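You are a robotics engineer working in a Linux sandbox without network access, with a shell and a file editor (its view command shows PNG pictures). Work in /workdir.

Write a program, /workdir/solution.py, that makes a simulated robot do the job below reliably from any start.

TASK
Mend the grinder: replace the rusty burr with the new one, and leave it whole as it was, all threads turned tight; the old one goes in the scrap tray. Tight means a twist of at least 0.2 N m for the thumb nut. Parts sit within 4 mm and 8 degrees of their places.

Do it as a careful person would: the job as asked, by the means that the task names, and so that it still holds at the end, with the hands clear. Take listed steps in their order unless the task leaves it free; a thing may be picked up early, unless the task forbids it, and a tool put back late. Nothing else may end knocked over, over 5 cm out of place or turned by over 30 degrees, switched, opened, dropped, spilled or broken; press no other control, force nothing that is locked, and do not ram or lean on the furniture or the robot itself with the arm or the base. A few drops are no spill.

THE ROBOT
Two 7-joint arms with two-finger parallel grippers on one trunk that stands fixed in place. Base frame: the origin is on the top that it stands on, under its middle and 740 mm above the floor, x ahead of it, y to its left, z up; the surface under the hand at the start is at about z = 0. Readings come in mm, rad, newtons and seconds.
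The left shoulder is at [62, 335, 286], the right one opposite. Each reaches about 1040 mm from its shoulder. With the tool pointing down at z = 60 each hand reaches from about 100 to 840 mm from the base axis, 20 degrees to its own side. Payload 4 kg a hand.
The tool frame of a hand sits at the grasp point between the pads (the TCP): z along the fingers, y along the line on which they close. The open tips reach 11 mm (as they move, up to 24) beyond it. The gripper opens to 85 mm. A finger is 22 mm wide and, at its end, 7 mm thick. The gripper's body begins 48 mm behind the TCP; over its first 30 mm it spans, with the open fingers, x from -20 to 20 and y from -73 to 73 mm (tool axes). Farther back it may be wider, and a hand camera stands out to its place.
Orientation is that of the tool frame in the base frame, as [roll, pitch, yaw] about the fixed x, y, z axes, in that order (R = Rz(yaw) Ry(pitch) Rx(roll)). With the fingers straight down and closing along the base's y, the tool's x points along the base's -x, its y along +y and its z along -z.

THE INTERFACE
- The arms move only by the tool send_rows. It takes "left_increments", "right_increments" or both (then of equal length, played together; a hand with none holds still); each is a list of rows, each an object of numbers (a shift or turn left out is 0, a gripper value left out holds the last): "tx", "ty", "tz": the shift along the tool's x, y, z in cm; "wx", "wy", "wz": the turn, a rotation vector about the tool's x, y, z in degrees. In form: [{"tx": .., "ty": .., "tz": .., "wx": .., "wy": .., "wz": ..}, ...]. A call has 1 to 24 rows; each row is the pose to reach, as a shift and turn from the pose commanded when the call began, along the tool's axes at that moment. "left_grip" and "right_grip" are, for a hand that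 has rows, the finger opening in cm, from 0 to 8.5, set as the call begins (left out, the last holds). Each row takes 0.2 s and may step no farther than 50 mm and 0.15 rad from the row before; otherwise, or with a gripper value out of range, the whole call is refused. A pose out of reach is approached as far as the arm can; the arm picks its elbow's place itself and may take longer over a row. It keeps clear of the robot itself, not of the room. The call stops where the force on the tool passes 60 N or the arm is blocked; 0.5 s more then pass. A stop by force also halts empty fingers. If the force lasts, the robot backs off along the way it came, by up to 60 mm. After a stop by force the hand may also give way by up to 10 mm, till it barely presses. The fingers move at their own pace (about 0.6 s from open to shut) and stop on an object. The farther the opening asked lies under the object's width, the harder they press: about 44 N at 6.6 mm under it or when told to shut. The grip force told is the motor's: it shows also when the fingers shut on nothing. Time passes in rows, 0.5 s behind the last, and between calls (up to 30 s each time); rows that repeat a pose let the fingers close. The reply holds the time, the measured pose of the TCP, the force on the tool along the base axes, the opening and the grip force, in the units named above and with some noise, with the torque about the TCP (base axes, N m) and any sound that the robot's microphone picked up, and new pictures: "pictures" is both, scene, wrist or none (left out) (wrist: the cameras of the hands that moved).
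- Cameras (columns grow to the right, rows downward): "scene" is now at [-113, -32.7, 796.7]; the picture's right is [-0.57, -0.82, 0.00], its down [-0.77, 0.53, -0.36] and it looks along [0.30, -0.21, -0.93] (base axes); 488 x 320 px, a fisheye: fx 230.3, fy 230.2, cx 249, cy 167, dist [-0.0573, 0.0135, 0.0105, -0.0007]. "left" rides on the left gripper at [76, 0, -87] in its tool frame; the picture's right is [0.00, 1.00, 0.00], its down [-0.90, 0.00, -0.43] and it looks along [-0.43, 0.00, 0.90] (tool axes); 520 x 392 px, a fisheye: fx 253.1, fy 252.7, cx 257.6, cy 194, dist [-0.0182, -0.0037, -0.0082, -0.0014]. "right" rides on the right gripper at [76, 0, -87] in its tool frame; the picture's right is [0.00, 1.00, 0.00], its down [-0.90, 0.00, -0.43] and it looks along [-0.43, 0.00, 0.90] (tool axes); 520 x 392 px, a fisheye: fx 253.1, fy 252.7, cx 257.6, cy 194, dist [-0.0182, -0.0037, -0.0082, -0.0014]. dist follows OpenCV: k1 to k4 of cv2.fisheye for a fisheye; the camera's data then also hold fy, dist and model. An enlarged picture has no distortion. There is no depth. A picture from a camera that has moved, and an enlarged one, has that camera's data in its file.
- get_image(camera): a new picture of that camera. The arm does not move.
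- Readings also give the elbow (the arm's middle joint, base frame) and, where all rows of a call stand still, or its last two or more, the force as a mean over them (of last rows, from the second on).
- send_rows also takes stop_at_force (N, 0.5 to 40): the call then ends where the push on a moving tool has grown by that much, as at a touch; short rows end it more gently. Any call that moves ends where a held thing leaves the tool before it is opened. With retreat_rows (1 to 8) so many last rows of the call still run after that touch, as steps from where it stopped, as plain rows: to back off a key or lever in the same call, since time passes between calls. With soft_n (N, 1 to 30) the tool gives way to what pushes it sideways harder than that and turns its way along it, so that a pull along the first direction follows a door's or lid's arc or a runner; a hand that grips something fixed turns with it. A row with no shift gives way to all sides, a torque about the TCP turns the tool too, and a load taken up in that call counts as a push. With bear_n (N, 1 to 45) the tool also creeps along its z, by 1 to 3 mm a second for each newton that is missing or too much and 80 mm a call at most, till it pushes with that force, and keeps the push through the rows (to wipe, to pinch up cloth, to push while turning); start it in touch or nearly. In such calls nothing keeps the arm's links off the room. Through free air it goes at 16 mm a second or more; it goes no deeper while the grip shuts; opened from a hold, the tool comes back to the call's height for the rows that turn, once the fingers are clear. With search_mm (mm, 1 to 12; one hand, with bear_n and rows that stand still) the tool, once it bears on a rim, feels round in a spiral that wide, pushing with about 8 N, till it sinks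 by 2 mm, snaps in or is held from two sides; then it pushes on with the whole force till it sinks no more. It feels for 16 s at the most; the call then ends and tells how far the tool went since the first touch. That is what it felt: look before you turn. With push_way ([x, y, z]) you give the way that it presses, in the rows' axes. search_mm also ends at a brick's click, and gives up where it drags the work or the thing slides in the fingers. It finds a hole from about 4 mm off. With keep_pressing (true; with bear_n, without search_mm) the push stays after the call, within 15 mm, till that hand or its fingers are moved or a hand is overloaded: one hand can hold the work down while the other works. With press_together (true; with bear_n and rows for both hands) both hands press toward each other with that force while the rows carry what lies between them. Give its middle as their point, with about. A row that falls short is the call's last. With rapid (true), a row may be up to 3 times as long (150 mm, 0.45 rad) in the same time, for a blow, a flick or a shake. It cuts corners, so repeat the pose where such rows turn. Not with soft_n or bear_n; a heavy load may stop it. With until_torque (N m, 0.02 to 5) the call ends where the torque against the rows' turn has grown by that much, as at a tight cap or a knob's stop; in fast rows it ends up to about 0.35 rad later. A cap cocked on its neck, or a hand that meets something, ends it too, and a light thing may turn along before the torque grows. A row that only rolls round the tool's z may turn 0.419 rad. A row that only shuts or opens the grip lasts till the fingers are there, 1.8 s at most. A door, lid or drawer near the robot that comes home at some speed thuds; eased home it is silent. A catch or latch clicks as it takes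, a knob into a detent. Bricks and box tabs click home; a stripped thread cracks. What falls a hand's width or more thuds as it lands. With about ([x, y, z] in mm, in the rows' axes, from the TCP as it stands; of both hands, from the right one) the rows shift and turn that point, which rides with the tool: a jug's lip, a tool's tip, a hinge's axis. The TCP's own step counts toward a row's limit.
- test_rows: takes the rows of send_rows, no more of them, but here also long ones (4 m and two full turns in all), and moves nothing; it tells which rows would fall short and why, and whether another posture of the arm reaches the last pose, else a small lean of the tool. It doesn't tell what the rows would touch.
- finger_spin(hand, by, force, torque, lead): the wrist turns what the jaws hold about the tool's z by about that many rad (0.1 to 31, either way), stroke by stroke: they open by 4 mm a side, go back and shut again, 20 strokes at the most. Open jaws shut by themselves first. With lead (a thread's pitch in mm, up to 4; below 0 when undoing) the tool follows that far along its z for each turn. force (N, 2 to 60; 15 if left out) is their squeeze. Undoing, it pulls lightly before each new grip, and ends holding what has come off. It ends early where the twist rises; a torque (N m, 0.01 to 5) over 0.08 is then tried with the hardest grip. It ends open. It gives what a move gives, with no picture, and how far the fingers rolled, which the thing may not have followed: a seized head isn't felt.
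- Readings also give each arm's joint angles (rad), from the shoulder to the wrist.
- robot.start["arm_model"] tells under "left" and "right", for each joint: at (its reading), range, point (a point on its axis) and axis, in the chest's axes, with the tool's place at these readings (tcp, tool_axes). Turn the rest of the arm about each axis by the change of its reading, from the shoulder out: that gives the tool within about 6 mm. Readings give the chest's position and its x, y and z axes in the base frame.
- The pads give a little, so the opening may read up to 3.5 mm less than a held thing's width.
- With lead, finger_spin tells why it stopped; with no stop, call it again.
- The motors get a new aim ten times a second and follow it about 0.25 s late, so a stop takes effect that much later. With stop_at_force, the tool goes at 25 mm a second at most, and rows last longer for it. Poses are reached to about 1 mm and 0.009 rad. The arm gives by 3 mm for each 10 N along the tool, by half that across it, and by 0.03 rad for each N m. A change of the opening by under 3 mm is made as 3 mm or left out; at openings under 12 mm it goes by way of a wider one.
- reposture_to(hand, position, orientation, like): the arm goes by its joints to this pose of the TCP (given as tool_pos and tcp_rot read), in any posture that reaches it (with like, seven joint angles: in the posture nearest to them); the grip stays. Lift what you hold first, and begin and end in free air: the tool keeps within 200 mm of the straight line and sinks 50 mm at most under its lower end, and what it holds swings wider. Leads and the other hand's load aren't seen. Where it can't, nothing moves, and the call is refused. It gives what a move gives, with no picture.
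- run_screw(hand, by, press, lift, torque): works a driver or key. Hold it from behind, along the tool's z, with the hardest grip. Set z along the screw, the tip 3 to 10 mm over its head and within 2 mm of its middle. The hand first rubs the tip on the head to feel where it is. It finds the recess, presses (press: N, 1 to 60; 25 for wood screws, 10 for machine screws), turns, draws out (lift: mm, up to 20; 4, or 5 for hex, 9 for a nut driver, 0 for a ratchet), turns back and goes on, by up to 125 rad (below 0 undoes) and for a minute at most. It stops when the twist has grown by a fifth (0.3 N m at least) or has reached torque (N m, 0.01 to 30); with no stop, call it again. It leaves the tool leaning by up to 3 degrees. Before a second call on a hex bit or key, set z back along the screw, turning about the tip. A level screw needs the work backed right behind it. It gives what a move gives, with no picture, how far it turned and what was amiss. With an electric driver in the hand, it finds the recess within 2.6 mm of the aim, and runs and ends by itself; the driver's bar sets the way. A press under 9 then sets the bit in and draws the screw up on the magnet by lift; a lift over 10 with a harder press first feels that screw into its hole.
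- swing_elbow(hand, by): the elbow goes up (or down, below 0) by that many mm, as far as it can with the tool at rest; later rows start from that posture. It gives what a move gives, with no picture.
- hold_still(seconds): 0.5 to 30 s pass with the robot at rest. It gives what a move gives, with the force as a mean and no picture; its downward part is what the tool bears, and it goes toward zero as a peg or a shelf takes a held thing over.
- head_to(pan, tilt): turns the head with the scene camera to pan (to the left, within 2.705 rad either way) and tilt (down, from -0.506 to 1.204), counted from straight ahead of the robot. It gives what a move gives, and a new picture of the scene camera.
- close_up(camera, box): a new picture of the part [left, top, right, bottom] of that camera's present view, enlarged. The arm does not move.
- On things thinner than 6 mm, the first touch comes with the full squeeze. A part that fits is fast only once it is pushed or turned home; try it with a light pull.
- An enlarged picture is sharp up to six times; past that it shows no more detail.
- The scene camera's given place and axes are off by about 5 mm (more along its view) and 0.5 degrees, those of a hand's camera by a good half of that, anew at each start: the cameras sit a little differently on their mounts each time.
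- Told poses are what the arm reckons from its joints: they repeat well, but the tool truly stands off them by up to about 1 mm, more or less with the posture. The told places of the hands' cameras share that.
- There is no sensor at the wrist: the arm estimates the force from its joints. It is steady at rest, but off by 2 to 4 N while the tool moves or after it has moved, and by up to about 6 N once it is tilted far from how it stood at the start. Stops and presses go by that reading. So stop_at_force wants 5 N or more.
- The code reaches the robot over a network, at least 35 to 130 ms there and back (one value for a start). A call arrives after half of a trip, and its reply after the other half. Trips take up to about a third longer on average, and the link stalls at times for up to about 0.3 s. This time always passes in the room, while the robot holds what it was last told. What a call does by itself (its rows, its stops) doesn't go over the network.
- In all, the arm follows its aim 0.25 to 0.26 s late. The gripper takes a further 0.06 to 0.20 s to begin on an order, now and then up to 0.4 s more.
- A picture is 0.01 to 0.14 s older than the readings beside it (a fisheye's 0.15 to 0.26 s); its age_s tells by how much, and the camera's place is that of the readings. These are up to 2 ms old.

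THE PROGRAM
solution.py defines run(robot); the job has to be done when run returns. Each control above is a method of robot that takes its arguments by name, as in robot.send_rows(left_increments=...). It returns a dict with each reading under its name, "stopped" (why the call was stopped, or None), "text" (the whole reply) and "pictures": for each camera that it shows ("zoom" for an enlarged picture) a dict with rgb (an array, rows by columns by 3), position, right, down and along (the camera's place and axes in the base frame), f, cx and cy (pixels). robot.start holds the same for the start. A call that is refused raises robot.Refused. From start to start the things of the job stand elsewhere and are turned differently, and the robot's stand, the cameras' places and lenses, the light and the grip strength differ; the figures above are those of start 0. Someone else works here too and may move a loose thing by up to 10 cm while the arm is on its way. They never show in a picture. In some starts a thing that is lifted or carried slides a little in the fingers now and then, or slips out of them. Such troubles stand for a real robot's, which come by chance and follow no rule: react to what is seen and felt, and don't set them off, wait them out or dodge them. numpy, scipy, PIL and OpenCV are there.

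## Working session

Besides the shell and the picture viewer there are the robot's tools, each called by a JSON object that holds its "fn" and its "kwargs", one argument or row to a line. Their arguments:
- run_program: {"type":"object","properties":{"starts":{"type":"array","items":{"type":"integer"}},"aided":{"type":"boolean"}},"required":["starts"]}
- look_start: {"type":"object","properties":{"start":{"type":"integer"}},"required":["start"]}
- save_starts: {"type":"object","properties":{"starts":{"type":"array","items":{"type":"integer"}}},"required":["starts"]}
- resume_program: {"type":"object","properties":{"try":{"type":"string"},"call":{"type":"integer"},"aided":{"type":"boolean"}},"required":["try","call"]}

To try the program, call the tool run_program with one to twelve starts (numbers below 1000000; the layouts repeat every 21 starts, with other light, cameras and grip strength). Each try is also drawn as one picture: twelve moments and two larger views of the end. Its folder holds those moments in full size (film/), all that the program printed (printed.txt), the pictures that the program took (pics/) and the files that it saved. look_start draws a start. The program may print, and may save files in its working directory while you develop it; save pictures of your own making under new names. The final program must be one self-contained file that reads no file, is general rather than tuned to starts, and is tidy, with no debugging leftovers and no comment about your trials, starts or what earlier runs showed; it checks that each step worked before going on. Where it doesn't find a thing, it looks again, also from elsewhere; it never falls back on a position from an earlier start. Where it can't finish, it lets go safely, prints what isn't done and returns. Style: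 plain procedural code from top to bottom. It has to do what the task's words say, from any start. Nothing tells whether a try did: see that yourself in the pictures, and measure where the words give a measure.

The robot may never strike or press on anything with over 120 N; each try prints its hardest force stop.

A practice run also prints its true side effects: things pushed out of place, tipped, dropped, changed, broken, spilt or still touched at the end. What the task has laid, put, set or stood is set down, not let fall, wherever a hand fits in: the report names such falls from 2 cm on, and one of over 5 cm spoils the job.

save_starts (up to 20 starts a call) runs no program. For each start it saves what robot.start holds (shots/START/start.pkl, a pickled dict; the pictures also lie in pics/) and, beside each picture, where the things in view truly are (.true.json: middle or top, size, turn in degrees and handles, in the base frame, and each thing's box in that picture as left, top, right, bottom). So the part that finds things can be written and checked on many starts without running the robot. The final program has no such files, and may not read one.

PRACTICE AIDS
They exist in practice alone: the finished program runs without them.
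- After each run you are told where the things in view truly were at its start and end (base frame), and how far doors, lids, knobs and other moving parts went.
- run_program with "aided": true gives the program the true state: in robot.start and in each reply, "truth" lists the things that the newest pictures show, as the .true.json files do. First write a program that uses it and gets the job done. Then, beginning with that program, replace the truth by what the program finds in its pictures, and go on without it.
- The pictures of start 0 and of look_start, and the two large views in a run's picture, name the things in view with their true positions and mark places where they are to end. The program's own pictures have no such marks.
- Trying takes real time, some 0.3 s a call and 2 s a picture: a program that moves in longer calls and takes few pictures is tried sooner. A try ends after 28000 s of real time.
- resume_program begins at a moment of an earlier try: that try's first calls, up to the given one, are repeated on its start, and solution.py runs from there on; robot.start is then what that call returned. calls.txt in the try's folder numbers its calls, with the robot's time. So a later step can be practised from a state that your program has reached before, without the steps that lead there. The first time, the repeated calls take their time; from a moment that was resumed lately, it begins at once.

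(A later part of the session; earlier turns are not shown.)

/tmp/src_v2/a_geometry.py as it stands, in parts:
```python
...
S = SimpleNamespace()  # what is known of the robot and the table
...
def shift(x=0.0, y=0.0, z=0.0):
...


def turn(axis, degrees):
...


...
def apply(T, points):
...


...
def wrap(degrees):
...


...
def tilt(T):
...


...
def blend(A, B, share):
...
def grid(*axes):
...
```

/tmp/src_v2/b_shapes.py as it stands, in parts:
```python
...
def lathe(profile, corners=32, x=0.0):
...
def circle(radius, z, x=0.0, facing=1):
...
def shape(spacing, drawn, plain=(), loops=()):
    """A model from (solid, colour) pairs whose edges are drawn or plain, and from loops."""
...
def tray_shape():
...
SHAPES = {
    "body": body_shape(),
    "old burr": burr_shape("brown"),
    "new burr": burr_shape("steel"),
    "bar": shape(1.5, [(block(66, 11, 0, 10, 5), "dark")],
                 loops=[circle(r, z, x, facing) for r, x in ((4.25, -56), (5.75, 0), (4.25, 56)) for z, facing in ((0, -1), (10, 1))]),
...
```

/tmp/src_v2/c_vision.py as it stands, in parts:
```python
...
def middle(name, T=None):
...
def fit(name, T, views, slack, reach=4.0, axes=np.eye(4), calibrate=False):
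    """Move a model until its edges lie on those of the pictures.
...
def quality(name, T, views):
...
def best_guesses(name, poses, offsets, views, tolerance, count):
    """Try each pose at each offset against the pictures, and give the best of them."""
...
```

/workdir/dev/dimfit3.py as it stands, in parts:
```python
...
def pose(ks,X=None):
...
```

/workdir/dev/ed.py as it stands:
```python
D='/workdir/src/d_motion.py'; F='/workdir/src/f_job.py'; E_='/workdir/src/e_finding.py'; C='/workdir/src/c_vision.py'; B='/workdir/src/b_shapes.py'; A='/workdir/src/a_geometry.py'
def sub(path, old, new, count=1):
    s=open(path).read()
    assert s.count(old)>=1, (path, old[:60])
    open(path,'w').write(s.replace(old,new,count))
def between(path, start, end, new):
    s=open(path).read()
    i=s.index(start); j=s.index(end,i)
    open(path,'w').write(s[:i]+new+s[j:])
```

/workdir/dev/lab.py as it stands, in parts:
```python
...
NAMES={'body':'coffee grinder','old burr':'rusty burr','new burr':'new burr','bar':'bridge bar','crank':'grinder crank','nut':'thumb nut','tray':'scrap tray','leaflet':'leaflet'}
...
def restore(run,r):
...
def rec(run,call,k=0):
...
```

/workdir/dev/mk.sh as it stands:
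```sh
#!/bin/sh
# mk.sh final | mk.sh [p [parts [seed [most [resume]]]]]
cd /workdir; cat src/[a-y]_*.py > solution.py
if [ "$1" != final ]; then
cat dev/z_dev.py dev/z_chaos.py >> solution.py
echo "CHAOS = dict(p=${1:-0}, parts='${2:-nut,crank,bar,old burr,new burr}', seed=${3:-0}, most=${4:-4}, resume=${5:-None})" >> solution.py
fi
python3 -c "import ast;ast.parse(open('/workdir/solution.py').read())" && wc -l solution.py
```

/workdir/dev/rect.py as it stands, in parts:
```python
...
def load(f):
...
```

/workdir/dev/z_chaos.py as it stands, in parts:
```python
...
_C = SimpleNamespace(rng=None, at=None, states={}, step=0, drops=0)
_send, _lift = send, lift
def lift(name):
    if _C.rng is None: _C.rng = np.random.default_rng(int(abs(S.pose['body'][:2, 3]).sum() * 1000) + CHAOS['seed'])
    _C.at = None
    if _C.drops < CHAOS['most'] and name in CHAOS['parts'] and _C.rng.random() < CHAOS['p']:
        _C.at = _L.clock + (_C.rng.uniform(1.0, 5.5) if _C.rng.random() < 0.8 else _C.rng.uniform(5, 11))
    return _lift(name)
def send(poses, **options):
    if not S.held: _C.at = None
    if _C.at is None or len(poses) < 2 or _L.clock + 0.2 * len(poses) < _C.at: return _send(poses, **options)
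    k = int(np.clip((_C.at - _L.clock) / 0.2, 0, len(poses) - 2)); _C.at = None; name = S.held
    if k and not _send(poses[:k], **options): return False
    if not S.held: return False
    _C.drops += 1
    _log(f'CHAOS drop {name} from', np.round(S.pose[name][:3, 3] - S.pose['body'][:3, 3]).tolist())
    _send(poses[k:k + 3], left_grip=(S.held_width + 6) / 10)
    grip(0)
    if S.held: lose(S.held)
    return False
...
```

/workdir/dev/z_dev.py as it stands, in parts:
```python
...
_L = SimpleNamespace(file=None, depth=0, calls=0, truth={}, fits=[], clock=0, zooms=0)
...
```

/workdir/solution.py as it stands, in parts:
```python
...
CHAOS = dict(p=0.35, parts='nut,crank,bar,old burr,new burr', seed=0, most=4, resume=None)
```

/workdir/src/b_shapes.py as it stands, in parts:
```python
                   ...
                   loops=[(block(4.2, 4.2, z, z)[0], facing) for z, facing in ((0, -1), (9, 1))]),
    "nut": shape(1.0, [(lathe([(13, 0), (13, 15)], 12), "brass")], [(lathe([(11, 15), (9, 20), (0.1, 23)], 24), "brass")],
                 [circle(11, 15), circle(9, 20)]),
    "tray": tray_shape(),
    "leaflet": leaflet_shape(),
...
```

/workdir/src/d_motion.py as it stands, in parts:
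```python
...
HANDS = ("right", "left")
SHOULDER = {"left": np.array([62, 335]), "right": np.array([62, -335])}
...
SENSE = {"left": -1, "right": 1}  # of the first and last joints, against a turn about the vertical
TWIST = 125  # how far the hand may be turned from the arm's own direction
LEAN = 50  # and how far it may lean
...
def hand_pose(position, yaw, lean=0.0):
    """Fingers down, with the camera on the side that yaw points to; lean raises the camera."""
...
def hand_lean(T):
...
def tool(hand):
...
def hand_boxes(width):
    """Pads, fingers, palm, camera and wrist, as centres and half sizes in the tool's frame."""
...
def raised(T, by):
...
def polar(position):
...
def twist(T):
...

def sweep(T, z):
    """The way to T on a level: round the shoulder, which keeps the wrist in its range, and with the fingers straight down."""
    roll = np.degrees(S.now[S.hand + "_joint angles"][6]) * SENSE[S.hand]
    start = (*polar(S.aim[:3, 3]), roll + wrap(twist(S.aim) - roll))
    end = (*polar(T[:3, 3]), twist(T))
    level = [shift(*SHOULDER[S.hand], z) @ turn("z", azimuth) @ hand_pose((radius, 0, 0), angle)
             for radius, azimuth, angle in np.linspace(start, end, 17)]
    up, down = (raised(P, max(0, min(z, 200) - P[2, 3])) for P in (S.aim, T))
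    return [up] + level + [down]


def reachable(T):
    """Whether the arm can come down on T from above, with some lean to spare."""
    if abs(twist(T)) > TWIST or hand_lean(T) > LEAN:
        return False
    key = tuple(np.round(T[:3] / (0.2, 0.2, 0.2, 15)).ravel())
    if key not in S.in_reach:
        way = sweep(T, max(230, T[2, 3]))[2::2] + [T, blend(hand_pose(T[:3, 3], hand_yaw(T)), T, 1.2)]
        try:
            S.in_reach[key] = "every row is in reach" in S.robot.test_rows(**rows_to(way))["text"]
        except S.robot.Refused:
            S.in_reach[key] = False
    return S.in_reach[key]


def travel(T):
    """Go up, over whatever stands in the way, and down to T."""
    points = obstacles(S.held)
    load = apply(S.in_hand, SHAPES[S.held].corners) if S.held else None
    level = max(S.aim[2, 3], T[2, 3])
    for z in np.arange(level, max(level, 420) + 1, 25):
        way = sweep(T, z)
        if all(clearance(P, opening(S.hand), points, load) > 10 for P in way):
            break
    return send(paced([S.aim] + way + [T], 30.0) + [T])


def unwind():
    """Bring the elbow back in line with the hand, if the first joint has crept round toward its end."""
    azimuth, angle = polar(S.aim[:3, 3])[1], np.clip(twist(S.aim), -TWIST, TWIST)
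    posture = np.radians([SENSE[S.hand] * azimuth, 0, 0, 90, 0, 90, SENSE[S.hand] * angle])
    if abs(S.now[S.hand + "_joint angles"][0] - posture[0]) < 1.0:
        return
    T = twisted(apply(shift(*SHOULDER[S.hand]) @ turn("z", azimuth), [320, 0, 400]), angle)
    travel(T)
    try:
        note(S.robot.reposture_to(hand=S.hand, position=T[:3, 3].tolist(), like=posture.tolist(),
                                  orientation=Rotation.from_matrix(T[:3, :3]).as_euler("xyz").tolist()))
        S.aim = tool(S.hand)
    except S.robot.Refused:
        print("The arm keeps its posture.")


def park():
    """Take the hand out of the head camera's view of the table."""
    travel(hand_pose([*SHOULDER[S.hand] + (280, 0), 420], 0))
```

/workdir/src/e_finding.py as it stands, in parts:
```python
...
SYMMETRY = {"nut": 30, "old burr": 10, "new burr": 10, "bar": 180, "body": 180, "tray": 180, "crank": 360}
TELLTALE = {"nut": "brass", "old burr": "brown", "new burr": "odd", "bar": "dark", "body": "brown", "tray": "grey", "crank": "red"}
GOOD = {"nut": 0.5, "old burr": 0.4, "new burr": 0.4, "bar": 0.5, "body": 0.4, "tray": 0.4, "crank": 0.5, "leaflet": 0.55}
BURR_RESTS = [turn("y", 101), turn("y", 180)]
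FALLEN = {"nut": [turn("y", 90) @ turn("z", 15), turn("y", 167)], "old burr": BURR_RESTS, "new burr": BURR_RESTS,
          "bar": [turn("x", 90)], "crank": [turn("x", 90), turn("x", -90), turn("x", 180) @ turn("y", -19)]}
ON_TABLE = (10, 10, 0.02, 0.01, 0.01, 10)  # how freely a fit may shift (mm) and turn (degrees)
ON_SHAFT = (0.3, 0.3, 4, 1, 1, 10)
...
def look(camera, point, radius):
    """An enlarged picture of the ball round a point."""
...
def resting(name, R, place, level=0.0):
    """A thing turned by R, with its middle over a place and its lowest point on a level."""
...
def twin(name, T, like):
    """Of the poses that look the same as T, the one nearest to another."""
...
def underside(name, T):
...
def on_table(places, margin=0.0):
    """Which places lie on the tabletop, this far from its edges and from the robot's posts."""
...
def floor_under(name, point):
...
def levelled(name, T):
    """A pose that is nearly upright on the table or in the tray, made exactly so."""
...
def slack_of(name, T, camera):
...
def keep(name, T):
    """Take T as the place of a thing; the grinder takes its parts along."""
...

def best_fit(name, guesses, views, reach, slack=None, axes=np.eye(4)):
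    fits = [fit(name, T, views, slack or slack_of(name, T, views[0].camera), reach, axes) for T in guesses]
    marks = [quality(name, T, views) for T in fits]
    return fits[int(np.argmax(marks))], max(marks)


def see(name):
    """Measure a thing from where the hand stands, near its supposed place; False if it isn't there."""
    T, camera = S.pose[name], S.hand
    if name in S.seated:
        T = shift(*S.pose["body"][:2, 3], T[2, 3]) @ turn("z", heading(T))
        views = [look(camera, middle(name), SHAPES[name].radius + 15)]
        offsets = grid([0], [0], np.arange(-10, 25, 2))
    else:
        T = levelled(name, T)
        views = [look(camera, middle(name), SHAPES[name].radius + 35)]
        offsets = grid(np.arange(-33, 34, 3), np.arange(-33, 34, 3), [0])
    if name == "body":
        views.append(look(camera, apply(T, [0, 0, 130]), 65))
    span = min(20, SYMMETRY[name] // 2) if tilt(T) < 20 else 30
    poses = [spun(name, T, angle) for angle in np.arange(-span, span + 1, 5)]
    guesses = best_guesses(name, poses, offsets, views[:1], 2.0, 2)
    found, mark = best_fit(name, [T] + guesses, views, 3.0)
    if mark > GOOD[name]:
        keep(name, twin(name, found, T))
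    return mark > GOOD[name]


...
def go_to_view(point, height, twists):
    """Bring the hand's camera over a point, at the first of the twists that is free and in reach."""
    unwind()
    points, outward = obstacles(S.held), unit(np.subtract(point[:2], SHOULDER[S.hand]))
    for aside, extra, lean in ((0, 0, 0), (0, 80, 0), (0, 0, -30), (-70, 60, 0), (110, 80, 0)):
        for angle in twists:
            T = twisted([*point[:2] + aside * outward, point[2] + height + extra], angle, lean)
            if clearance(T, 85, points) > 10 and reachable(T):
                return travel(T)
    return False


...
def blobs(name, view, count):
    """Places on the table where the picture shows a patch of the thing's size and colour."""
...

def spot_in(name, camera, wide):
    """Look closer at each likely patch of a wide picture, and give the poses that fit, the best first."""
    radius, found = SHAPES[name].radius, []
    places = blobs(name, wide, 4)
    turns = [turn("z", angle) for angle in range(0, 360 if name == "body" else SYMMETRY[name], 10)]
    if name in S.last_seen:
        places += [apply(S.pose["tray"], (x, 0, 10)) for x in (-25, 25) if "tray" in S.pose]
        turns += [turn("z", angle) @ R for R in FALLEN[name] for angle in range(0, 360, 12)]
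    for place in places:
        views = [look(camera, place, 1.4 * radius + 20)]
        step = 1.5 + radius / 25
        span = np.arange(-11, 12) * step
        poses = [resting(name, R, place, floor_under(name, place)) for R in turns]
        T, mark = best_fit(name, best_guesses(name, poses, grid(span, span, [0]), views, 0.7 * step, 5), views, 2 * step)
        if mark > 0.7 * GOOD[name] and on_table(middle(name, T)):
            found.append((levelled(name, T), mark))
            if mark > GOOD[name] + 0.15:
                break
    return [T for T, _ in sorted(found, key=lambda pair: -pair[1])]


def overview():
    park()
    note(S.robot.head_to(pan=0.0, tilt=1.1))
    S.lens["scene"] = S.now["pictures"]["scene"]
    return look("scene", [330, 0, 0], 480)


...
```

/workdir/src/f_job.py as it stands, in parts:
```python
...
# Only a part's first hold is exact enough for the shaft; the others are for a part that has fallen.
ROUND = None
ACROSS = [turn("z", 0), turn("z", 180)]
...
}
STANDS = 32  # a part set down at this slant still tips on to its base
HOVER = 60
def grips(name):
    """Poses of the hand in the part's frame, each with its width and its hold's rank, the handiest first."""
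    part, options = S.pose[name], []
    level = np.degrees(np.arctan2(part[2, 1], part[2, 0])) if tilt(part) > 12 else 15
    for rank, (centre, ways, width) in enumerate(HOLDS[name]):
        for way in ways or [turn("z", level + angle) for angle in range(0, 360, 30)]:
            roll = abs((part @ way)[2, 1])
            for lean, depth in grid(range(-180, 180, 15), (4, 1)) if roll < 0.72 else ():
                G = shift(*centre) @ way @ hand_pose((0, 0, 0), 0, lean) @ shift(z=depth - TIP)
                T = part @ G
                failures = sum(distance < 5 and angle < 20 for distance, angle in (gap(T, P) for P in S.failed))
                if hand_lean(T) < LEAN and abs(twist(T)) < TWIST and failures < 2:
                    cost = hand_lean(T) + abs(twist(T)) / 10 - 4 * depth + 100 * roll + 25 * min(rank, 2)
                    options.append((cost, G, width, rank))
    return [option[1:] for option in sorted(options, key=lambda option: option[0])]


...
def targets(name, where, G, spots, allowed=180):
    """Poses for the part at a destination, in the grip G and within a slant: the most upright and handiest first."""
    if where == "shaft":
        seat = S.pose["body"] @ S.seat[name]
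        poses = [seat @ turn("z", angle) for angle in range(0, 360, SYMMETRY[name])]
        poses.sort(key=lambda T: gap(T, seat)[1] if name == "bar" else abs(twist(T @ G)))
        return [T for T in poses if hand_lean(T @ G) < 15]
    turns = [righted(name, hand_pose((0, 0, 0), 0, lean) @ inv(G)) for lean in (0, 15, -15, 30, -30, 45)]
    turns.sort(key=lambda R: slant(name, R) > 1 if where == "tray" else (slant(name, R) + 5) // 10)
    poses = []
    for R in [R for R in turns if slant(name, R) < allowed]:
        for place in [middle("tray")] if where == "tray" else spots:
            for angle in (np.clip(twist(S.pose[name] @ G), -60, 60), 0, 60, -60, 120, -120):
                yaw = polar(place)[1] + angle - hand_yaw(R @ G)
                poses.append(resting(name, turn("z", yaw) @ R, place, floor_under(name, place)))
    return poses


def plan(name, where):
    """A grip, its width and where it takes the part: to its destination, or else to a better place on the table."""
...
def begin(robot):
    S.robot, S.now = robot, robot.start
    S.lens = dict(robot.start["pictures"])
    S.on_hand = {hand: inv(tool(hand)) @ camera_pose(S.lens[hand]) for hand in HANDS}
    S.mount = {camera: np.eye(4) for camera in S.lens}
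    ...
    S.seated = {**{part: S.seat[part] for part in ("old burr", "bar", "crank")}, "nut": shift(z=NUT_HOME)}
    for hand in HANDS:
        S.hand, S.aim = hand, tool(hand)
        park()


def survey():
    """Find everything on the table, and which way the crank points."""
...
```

```bash
cd /workdir && python3 - <<'E'
exec(open('dev/ed.py').read())
between(B,'    "nut": shape(','    "tray": tray_shape()','''    "nut": shape(1.0, [(lathe([(13, 0), (13, 15)], 12), "brass"), (lathe([(11, 15), (9, 20), (4, 22.3), (0.1, 23)], 24), "brass")],
                 loops=[circle(3, 0, facing=-1)]),
''')
# motion
sub(D,'TWIST = 125 ','TWIST = 155 ')
between(D,'def sweep(T, z):','def reachable','''def within_reach(T):
    """T, drawn in toward the shoulder as far as its height demands."""
    radius, azimuth = polar(T[:3, 3])
    excess = max(0, radius - np.interp(T[2, 3], [100, 230, 330, 430], [715, 675, 625, 540]))
    return shift(*apply(turn("z", azimuth), [-excess, 0, 0])) @ T


def sweep(T, z):
    """The way to T on a level: round the shoulder, which keeps the wrist in its range, and with the fingers straight down."""
    roll = np.degrees(S.now[S.hand + "_joint angles"][6]) * SENSE[S.hand]
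    start = (*polar(S.aim[:3, 3]), roll + wrap(twist(S.aim) - roll))
    end = (*polar(T[:3, 3]), twist(T))
    level = [shift(*SHOULDER[S.hand], z) @ turn("z", azimuth) @ hand_pose((radius, 0, 0), angle)
             for radius, azimuth, angle in np.linspace(start, end, 17)]
    up, down = (raised(P, max(0, min(z, 200) - P[2, 3])) for P in (S.aim, T))
    return [within_reach(P) for P in [up] + level + [down]]


''')
sub(D,'''load) > 10 for P in way):''','''load) > 10 for P in way if P[2, 3] > z - 1):''')
sub(D,'np.clip(twist(S.aim), -TWIST, TWIST)','np.clip(twist(S.aim), -120, 120)')
sub(D,'''    travel(hand_pose([*SHOULDER[S.hand] + (280, 0), 420], 0))''','''    travel(hand_pose([*SHOULDER[S.hand] + (280, 0), 420], 0))''')
sub(F,'''    for hand in HANDS:
        S.hand, S.aim = hand, tool(hand)
        park()
''','''    for hand in HANDS:
        S.hand, S.aim = hand, tool(hand)
        park()
    boxes = [centre + grid(*np.linspace(-size, size, 6).T) for centre, size in hand_boxes(85)]
    S.fixtures.append(apply(tool("right"), np.vstack(boxes)))
''')
# finding
between(E_,'BURR_RESTS =','ON_TABLE =','''FALLEN = {  # the other ways in which a part may come to rest
    "nut": [turn("y", 90) @ turn("z", 15), turn("y", 153)],
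    "old burr": [turn("y", 101), turn("y", 180)],
    "new burr": [turn("y", 101), turn("y", 180)],
    "bar": [turn("x", 90), turn("y", 15)],
    "crank": [turn("x", 80) @ turn("z", -3), turn("x", -80) @ turn("z", 3), turn("y", 200), turn("y", 15), turn("y", -15)],
}
''')
between(E_,'def best_fit(','def see(name)','''def best_fit(name, guesses, views, reach, slack=None, axes=np.eye(4)):
    """The best of the fits from several guesses, and its quality; one that sinks into the table counts less."""
    camera = views[0].camera
    fits = [fit(name, T, views, slack or slack_of(name, T, camera), reach, axes) for T in guesses]
    sunk = [max(0, -2 - underside(name, T)) / 20 if camera in S.calibrated else 0 for T in fits]
    marks = np.array([quality(name, T, views) for T in fits]) - sunk
    return fits[marks.argmax()], marks.max()


def resting_guesses(name, views, place):
    """Likely poses round a place, for each way that the thing may rest there."""
    step, guesses = 1.5 + SHAPES[name].radius / 25, []
    span = np.arange(-11, 12) * step
    for R in [np.eye(4)] + (FALLEN[name] if name in S.last_seen else []):
        angles = range(0, 360 if name == "body" or tilt(R) else SYMMETRY[name], 10)
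        poses = [resting(name, turn("z", angle) @ R, place, floor_under(name, place)) for angle in angles]
        guesses += best_guesses(name, poses, grid(span, span, [0]), views, 0.7 * step, 2 if tilt(R) else 4)
    return guesses


''')
sub(E_,'''    found, mark = best_fit(name, [T] + guesses, views, 3.0)
    if mark > GOOD[name]:
        keep(name, twin(name, found, T))
''','''    if tilt(T) > 5 and underside(name, T) < 10:
        guesses += resting_guesses(name, views, middle(name))
    found, mark = best_fit(name, [T] + guesses, views, 3.0)
    if mark > GOOD[name]:
        keep(name, twin(name, levelled(name, found) if tilt(T) > 5 else found, T))
''')
between(E_,'def spot_in(','def overview','''def spot_in(name, camera, wide):
    """Look closer at each likely patch of a wide picture, and give the poses that fit, the best first."""
    radius, found = SHAPES[name].radius, []
    places = blobs(name, wide, 4)
    if name in S.last_seen and "tray" in S.pose:
        places += [apply(S.pose["tray"], (x, 0, 10)) for x in (-25, 25)]
    for place in places:
        views = [look(camera, place, 1.4 * radius + 20)]
        T, mark = best_fit(name, resting_guesses(name, views, place), views, 3 + radius / 12)
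        if mark > 0.7 * GOOD[name] and on_table(middle(name, T)):
            found.append((levelled(name, T), mark))
            if mark > GOOD[name] + 0.15:
                break
    return [T for T, _ in sorted(found, key=lambda pair: -pair[1])]


''')
sub(E_,'((0, 0, 0), (0, 80, 0), (0, 0, -30), (-70, 60, 0), (110, 80, 0))','((0, 0, 0), (0, 80, 0), (-70, 0, 0), (0, 0, -30), (110, 80, 0), (-170, 0, 30))')
# handling
between(F,'ROUND = None','STANDS =','''ROUND = [turn("z", angle) for angle in range(0, 360, 30)]
ACROSS = [turn("z", 0), turn("z", 180)]
THROUGH = [turn("x", 90), turn("x", -90)]
ASKEW = [turn("x", angle) for angle in np.arange(0, 360, 22.5)]
BURR_HOLDS = [((0, 0, 35), ROUND, 22), ((0, 0, 5), ROUND, 39), ((0, 0, 24), THROUGH, 48)]
HOLDS = {
    "nut": [((0, 0, 7), ROUND, 25), ((0, 0, 10), ASKEW, 26.3)],
    "old burr": BURR_HOLDS,
    "new burr": BURR_HOLDS,
    "bar": [((x, 0, 5.5), ACROSS, 22) for x in (0, 28, -28, 50, -50, 66, -66)] + [((x, 0, 5), THROUGH, 10) for x in (20, -20, 55, -55)],
    "crank": [((1, 0, 5.5), ACROSS, 22), ((83, 0, 30), ROUND, 24), ((45, 0, 5.5), ACROSS, 18)]
             + [((x, 0, 4.5), THROUGH, 9) for x in (45, 0)],
}
''')
sub(F,'''    level = np.degrees(np.arctan2(part[2, 1], part[2, 0])) if tilt(part) > 12 else 15
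    for rank, (centre, ways, width) in enumerate(HOLDS[name]):
        for way in ways or [turn("z", level + angle) for angle in range(0, 360, 30)]:
''','''    level = np.degrees(np.arctan2(part[2, 1], part[2, 0])) if tilt(part) > 12 else 15
    for rank, (centre, ways, width) in enumerate(HOLDS[name]):
        for way in [turn("z", level) @ way for way in ways] if SYMMETRY[name] < 90 else ways:
''')
sub(F,'cost = hand_lean(T) + abs(twist(T)) / 10 - 4 * depth','cost = hand_lean(T) + (twist(T) / 30) ** 2 - 4 * depth')
sub(F,'''            for angle in (np.clip(twist(S.pose[name] @ G), -60, 60), 0, 60, -60, 120, -120):
''','''            for angle in sorted(range(-120, 121, 40), key=lambda angle: abs(wrap(angle - wanted))):
''')
sub(F,'''    poses = []
    for R in [R for R''','''    wanted = twist(S.pose["body"] @ S.seat[name] @ G) if name == "crank" else np.clip(twist(S.pose[name] @ G), -60, 60)
    poses = []
    for R in [R for R''')
E
cat >> dev/lab.py <<'E'
class FakeRobot:
    class Refused(Exception): pass
    def test_rows(s,**k): return {'text':'every row is in reach'}
def load_state(run,call):
    step,st=pickle.load(open(f'/workdir/runs/{run}/states.pkl','rb'))[call]
    vars(S).update(st); S.robot=FakeRobot()
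    S.now={'left_gripper_width':85,'left_tool_pos':S.aim[:3,3],'left_tcp_rot':Rotation.from_matrix(S.aim[:3,:3]).as_euler('xyz'),'left_joint angles':[-np.radians(polar(S.aim[:3,3])[1]),0,0,0,0,0,-np.radians(twist(S.aim))]}
def say_plan(n,w):
    t=time.time(); r=plan(n,w)
    print(n,w,r and f"{r[2]} w{r[1]} lean {hand_lean(S.pose[n] @ r[0]):.0f} twist {twist(S.pose[n] @ r[0]):.0f} grip {np.round(r[0][:3,3],1).tolist()}",round(time.time()-t,1),'s')
    return r
E
python3 - <<'E'
exec(open('/workdir/dev/lab.py').read())
for run,call,n in (('021_start10',276,'bar'),('021_start2',345,'nut'),('021_start4',438,'crank')):
    print(sorted(pickle.load(open(f'/workdir/runs/{run}/states.pkl','rb')))[-8:])
    try: load_state(run,call)
    except KeyError: continue
    say_plan(n,'shaft')
for run,call in (('021_start4',138),('021_start4',143),('021_start4',271),('021_start0',389),('021_start2',319),('021_start2',322),('021_start10',151),('021_start1',440)):
    try: r=rec(run,call)
    except IndexError: continue
    v=restore(run,r); n=r['name']; S.last_seen={n:1}; t=time.time()
    S.pose.pop(n,None)
    T,q=best_fit(n,resting_guesses(n,v,middle(n,r['T'])),v,3+SHAPES[n].radius/12)
    print(run,call,n,round(q,2),round(tilt(T)),middle(n,T)-r['truth'][NAMES[n]]['centre'],round(time.time()-t,1))
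E
```

```text
[172, 194, 207, 219, 239, 246, 260, 276]
bar shaft shaft w22 lean 0 twist 146 grip [-0.0, -0.0, 25.2] 0.2 s
[186, 213, 225, 234, 259, 285, 299, 345]
nut shaft table w26.3 lean 30 twist 39 grip [-5.1, 17.7, 3.0] 1.5 s
[437, 457, 476, 495, 514, 524, 535, 554]
021_start4 138 crank 0.45 79 [ 0.51  0.85 -2.96] 3.2
021_start4 143 crank 0.55 80 [-0.56 -0.02 -1.79] 3.4
021_start4 271 crank 0.62 81 [ 0.7   1.02 -2.42] 3.2
021_start0 389 crank 0.63 81 [-0.23  0.17 -1.45] 3.2
021_start2 319 nut 0.6 90 [ 0.7  -0.57  2.64] 1.6
021_start2 322 nut 0.66 90 [ 1.   -0.07  0.73] 1.6
021_start10 151 crank 0.66 76 [-0.13 -0.13  0.45] 3.2
021_start1 440 crank 0.59 80 [-2.77  0.93  3.3 ] 3.1
```

```bash
cd /workdir && python3 - <<'E'
exec(open('dev/ed.py').read())
sub(E_,'"tray": 0.4, "crank": 0.5,','"tray": 0.4, "crank": 0.42,')
Z='/workdir/dev/z_chaos.py'
sub(Z,'''    _C.at = None
    if _C.drops''','''    _C.at = None
    if CHAOS['parts'] == 'one': CHAOS['parts'] = str(_C.rng.choice(['nut', 'crank', 'bar', 'old burr,new burr']))
    if _C.drops''')
sub(Z,'''    if _C.at is None or len(poses) < 2 or _L.clock + 0.2 * len(poses) < _C.at: return _send(poses, **options)
    k = int(np.clip((_C.at - _L.clock) / 0.2, 0, len(poses) - 2)); _C.at = None; name = S.held
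''','''    if _C.at is None or len(poses) < 2: return _send(poses, **options)
    if CHAOS['p'] > 1:
        off = np.array([norm((P @ S.in_hand)[:2, 3] - S.pose['body'][:2, 3]) for P in poses])
        ks = [k for k in range(len(poses) - 1) if 8 < off[k + 1] < 65]
        if not ks: return _send(poses, **options)
        k = int(_C.rng.choice(ks)); P = blend(poses[k], poses[k + 1], _C.rng.random()); poses = poses[:k + 1] + [P] * 3; k += 2
    elif _L.clock + 0.2 * len(poses) < _C.at: return _send(poses, **options)
    else: k = int(np.clip((_C.at - _L.clock) / 0.2, 0, len(poses) - 2))
    _C.at = None; name = S.held
''')
E
dev/mk.sh 2 one 1 4
```

```text
1520 solution.py
```

{"fn": "run_program", "kwargs": {
  "starts": [11,12,13,14,15,17,19,20,3,7],
  "aided": true
}}

```text
start 11: the program ran to its end; ended at 790 s after 519 calls; force stops 0; side effects: none; picture: runs/022_start11/film.png
truly, at the start (base frame, mm): coffee grinder middle [391.0, 142.0, 88.0], turned -95.0 degrees; new burr middle [302.0, -14.0, 24.0], turned 104.0 degrees; bridge bar middle [394.0, 142.0, 148.0], turned -95.0 degrees; grinder crank middle [390.0, 100.0, 174.0], turned -95.0 degrees; thumb nut middle [394.0, 142.0, 173.0], turned -95.0 degrees; rusty burr middle [394.0, 142.0, 118.0], turned -95.0 degrees; scrap top [211.0, 120.0, 4.0], turned -85.0 degrees; leaflet middle [614.0, -48.0, 133.0], turned -82.0 degrees; scrap tray middle [211.0, 120.0, 13.0], turned -85.0 degrees
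truly, at the end (base frame, mm): coffee grinder middle [390.0, 143.0, 88.0], turned -94.0 degrees; new burr middle [393.0, 142.0, 118.0], turned 127.0 degrees; bridge bar middle [393.0, 142.0, 148.0], turned -94.0 degrees; grinder crank middle [671.0, 170.0, 15.0], turned 68.0 degrees; thumb nut middle [450.0, 280.0, 12.0], turned 26.0 degrees; rusty burr middle [210.0, 119.0, 28.0], turned -134.0 degrees; scrap top [211.0, 120.0, 4.0], turned -85.0 degrees
The grinder is not mended: the crank could not be brought to the shaft.

start 12: the program ran to its end; ended at 741 s after 560 calls; force stops 0; side effects: none; picture: runs/022_start12/film.png
truly, at the start (base frame, mm): coffee grinder middle [414.0, 232.0, 88.0], turned -42.0 degrees; new burr middle [297.0, 75.0, 24.0], turned -148.0 degrees; bridge bar middle [416.0, 235.0, 148.0], turned -42.0 degrees; grinder crank middle [447.0, 206.0, 174.0], turned -42.0 degrees; thumb nut middle [416.0, 235.0, 173.0], turned -42.0 degrees; rusty burr middle [416.0, 235.0, 118.0], turned -42.0 degrees; scrap top [183.0, -124.0, 4.0], turned -51.0 degrees; leaflet middle [485.0, -184.0, 133.0], turned -94.0 degrees; scrap tray middle [183.0, -124.0, 13.0], turned -51.0 degrees
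truly, at the end (base frame, mm): coffee grinder middle [413.0, 232.0, 88.0], turned -42.0 degrees; new burr middle [415.0, 234.0, 118.0], turned -130.0 degrees; bridge bar middle [416.0, 235.0, 148.0], turned -42.0 degrees; grinder crank middle [447.0, 207.0, 174.0], turned -42.0 degrees; thumb nut middle [428.0, 255.0, 116.0], turned 42.0 degrees; rusty burr middle [186.0, -124.0, 28.0], turned -96.0 degrees; scrap top [183.0, -124.0, 4.0], turned -51.0 degrees; leaflet middle [485.0, -184.0, 133.0], turned -94.0 degrees
The grinder is not mended: the nut could not be found.

start 13: the program ran to its end; ended at 648 s after 411 calls; force stops 0; side effects: none; picture: runs/022_start13/film.png
truly, at the start (base frame, mm): coffee grinder middle [400.0, 56.0, 88.0], turned -91.0 degrees; new burr middle [280.0, 179.0, 24.0], turned 151.0 degrees; bridge bar middle [404.0, 56.0, 148.0], turned -91.0 degrees; grinder crank middle [403.0, 14.0, 174.0], turned -91.0 degrees; thumb nut middle [404.0, 56.0, 173.0], turned -91.0 degrees; rusty burr middle [404.0, 56.0, 118.0], turned -91.0 degrees; scrap top [211.0, -22.0, 4.0], turned 143.0 degrees; leaflet middle [648.0, -77.0, 133.0], turned -77.0 degrees; scrap tray middle [211.0, -22.0, 13.0], turned 143.0 degrees
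truly, at the end (base frame, mm): coffee grinder middle [400.0, 56.0, 88.0], turned -91.0 degrees; new burr middle [404.0, 56.0, 118.0], turned 167.0 degrees; bridge bar middle [404.0, 55.0, 148.0], turned -90.0 degrees; grinder crank middle [442.0, 666.0, 13.0], turned -97.0 degrees; thumb nut middle [429.0, 199.0, 12.0], turned -105.0 degrees; rusty burr middle [212.0, -22.0, 28.0], turned -112.0 degrees; scrap top [211.0, -22.0, 4.0], turned 143.0 degrees
The grinder is not mended: the crank could not be found.

start 14: the program ran to its end; ended at 302 s after 208 calls; force stops 0; side effects: none; picture: runs/022_start14/film.png
truly, at the start (base frame, mm): coffee grinder middle [260.0, 199.0, 88.0], turned -88.0 degrees; new burr middle [291.0, 1.0, 24.0], turned 91.0 degrees; bridge bar middle [263.0, 199.0, 148.0], turned -88.0 degrees; grinder crank middle [264.0, 157.0, 174.0], turned -88.0 degrees; thumb nut middle [263.0, 199.0, 173.0], turned -88.0 degrees; rusty burr middle [263.0, 199.0, 118.0], turned -88.0 degrees; scrap top [215.0, -239.0, 4.0], turned -84.0 degrees; leaflet middle [544.0, -118.0, 133.0], turned -105.0 degrees
truly, at the end (base frame, mm): coffee grinder middle [260.0, 199.0, 88.0], turned -88.0 degrees; new burr middle [291.0, 1.0, 24.0], turned 91.0 degrees; bridge bar middle [263.0, 199.0, 148.0], turned -88.0 degrees; grinder crank middle [265.0, 157.0, 174.0], turned -88.0 degrees; thumb nut middle [281.0, 215.0, 115.0], turned 9.0 degrees; rusty burr middle [263.0, 199.0, 118.0], turned -89.0 degrees; scrap top [215.0, -239.0, 4.0], turned -84.0 degrees; scrap tray middle [215.0, -239.0, 13.0], turned -84.0 degrees; leaflet middle [544.0, -118.0, 133.0], turned -105.0 degrees
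The grinder is not mended: the nut could not be found.

start 15: the program ran to its end; ended at 1037 s after 723 calls; force stops 0; side effects: none; picture: runs/022_start15/film.png
truly, at the start (base frame, mm): coffee grinder middle [308.0, 233.0, 88.0], turned -90.0 degrees; new burr middle [285.0, 89.0, 24.0], turned 80.0 degrees; bridge bar middle [312.0, 233.0, 148.0], turned -90.0 degrees; grinder crank middle [311.0, 191.0, 174.0], turned -90.0 degrees; thumb nut middle [312.0, 233.0, 173.0], turned -90.0 degrees; rusty burr middle [312.0, 233.0, 118.0], turned -90.0 degrees; scrap top [267.0, -51.0, 4.0], turned -128.0 degrees; leaflet middle [547.0, -73.0, 133.0], turned -89.0 degrees; scrap tray middle [267.0, -51.0, 13.0], turned -128.0 degrees
truly, at the end (base frame, mm): coffee grinder middle [308.0, 233.0, 88.0], turned -90.0 degrees; new burr middle [311.0, 233.0, 118.0], turned 89.0 degrees; bridge bar middle [331.0, 253.0, 135.0], turned -101.0 degrees; grinder crank middle [490.0, 341.0, 21.0], turned -59.0 degrees; thumb nut middle [552.0, 212.0, 12.0], turned -100.0 degrees; rusty burr middle [267.0, -50.0, 28.0], turned -128.0 degrees; scrap top [267.0, -51.0, 4.0], turned -128.0 degrees
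The grinder is not mended: the bar could not be brought to the shaft.

start 17: the program ran to its end; ended at 264 s after 200 calls; force stops 0; side effects: none; picture: runs/022_start17/film.png
truly, at the start (base frame, mm): coffee grinder middle [333.0, 186.0, 88.0], turned -102.0 degrees; new burr middle [227.0, -19.0, 24.0], turned -6.0 degrees; bridge bar middle [337.0, 185.0, 148.0], turned -102.0 degrees; grinder crank middle [328.0, 144.0, 174.0], turned -102.0 degrees; thumb nut middle [337.0, 185.0, 173.0], turned -102.0 degrees; rusty burr middle [337.0, 185.0, 118.0], turned -102.0 degrees; scrap top [405.0, -152.0, 4.0], turned 55.0 degrees; scrap tray middle [405.0, -152.0, 13.0], turned 55.0 degrees; leaflet middle [663.0, -73.0, 133.0], turned -80.0 degrees
truly, at the end (base frame, mm): coffee grinder middle [333.0, 186.0, 88.0], turned -102.0 degrees; new burr middle [227.0, -19.0, 24.0], turned -6.0 degrees; bridge bar middle [337.0, 186.0, 148.0], turned -102.0 degrees; grinder crank middle [328.0, 145.0, 174.0], turned -102.0 degrees; thumb nut middle [359.0, 184.0, 117.0], turned 61.0 degrees; rusty burr middle [336.0, 186.0, 118.0], turned -102.0 degrees; scrap top [405.0, -152.0, 4.0], turned 55.0 degrees
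The grinder is not mended: the nut could not be found.

start 19: the program ran to its end; ended at 460 s after 299 calls; force stops 0; side effects: none; picture: runs/022_start19/film.png
truly, at the start (base frame, mm): coffee grinder middle [363.0, 117.0, 88.0], turned -138.0 degrees; new burr middle [194.0, -154.0, 24.0], turned 94.0 degrees; bridge bar middle [365.0, 114.0, 148.0], turned -138.0 degrees; grinder crank middle [334.0, 86.0, 174.0], turned -138.0 degrees; thumb nut middle [365.0, 114.0, 173.0], turned -138.0 degrees; rusty burr middle [365.0, 114.0, 118.0], turned -138.0 degrees; scrap top [370.0, -128.0, 4.0], turned 78.0 degrees; scrap tray middle [370.0, -128.0, 13.0], turned 78.0 degrees; leaflet middle [605.0, -158.0, 133.0], turned -99.0 degrees
truly, at the end (base frame, mm): coffee grinder middle [363.0, 117.0, 88.0], turned -138.0 degrees; new burr middle [575.0, 387.0, 24.0], turned 126.0 degrees; bridge bar middle [311.0, 321.0, 5.0], turned -143.0 degrees; grinder crank middle [211.0, -1.0, 21.0], turned 155.0 degrees; thumb nut middle [451.0, 239.0, 12.0], turned 122.0 degrees; rusty burr middle [371.0, -128.0, 19.0], turned -50.0 degrees; scrap top [369.0, -135.0, 4.0], turned 77.0 degrees
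The grinder is not mended: the new burr could not be brought to the shaft.

start 20: the program ran to its end; ended at 550 s after 402 calls; force stops 0; side effects: cm bridge was dropped, not set down; picture: runs/022_start20/film.png
truly, at the start (base frame, mm): coffee grinder middle [359.0, 196.0, 88.0], turned -119.0 degrees; new burr middle [336.0, -127.0, 24.0], turned 54.0 degrees; bridge bar middle [362.0, 194.0, 148.0], turned -119.0 degrees; grinder crank middle [342.0, 158.0, 174.0], turned -119.0 degrees; thumb nut middle [362.0, 194.0, 173.0], turned -119.0 degrees; rusty burr middle [362.0, 194.0, 118.0], turned -119.0 degrees; scrap top [215.0, -204.0, 4.0], turned 1.0 degrees; leaflet middle [647.0, -198.0, 133.0], turned -93.0 degrees; scrap tray middle [215.0, -204.0, 13.0], turned 1.0 degrees
truly, at the end (base frame, mm): coffee grinder middle [359.0, 196.0, 88.0], turned -119.0 degrees; new burr middle [362.0, 194.0, 118.0], turned 72.0 degrees; bridge bar middle [504.0, 157.0, 5.0], turned -65.0 degrees; grinder crank middle [293.0, 20.0, 21.0], turned -154.0 degrees; thumb nut middle [449.0, 320.0, 12.0], turned 133.0 degrees; rusty burr middle [217.0, -205.0, 28.0], turned 175.0 degrees; scrap top [215.0, -204.0, 4.0], turned 1.0 degrees
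The grinder is not mended: the bar could not be brought to the shaft.

start 3: the program ran to its end; ended at 969 s after 622 calls; force stops 0; side effects: cm crank was dropped, not set down; picture: runs/022_start3/film.png
truly, at the start (base frame, mm): coffee grinder middle [195.0, 154.0, 88.0], turned -113.0 degrees; new burr middle [373.0, 70.0, 24.0], turned -101.0 degrees; bridge bar middle [198.0, 153.0, 148.0], turned -113.0 degrees; grinder crank middle [181.0, 114.0, 174.0], turned -113.0 degrees; thumb nut middle [198.0, 153.0, 173.0], turned -113.0 degrees; rusty burr middle [198.0, 153.0, 118.0], turned -113.0 degrees; scrap top [230.0, -113.0, 4.0], turned 155.0 degrees; leaflet middle [602.0, -153.0, 133.0], turned -81.0 degrees; scrap tray middle [230.0, -113.0, 13.0], turned 155.0 degrees
truly, at the end (base frame, mm): coffee grinder middle [195.0, 155.0, 88.0], turned -113.0 degrees; new burr middle [197.0, 153.0, 118.0], turned -3.0 degrees; bridge bar middle [197.0, 153.0, 148.0], turned -113.0 degrees; grinder crank middle [181.0, 115.0, 173.0], turned -113.0 degrees; thumb nut middle [198.0, 153.0, 173.0], turned 51.0 degrees; rusty burr middle [230.0, -113.0, 28.0], turned -118.0 degrees; scrap top [230.0, -113.0, 4.0], turned 155.0 degrees
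Done: the new burr is in, the nut is tight and the rusty burr is in the tray.

start 7: the program ran to its end; ended at 925 s after 609 calls; force stops 0; side effects: cm crank was dropped, not set down; picture: runs/022_start7/film.png
truly, at the start (base frame, mm): coffee grinder middle [287.0, 228.0, 88.0], turned -89.0 degrees; new burr middle [140.0, 5.0, 24.0], turned -40.0 degrees; bridge bar middle [291.0, 228.0, 148.0], turned -89.0 degrees; grinder crank middle [292.0, 186.0, 174.0], turned -89.0 degrees; thumb nut middle [291.0, 228.0, 173.0], turned -89.0 degrees; rusty burr middle [291.0, 228.0, 118.0], turned -89.0 degrees; scrap top [286.0, -97.0, 4.0], turned -27.0 degrees; leaflet middle [573.0, -54.0, 133.0], turned -76.0 degrees; scrap tray middle [286.0, -97.0, 13.0], turned -27.0 degrees
truly, at the end (base frame, mm): coffee grinder middle [287.0, 228.0, 88.0], turned -89.0 degrees; new burr middle [290.0, 228.0, 118.0], turned 0.0 degrees; bridge bar middle [290.0, 228.0, 148.0], turned -88.0 degrees; grinder crank middle [290.0, 186.0, 173.0], turned -90.0 degrees; thumb nut middle [290.0, 228.0, 173.0], turned 125.0 degrees; rusty burr middle [287.0, -98.0, 28.0], turned -139.0 degrees; scrap top [286.0, -97.0, 4.0], turned -27.0 degrees
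Done: the new burr is in, the nut is tight and the rusty burr is in the tray.
```

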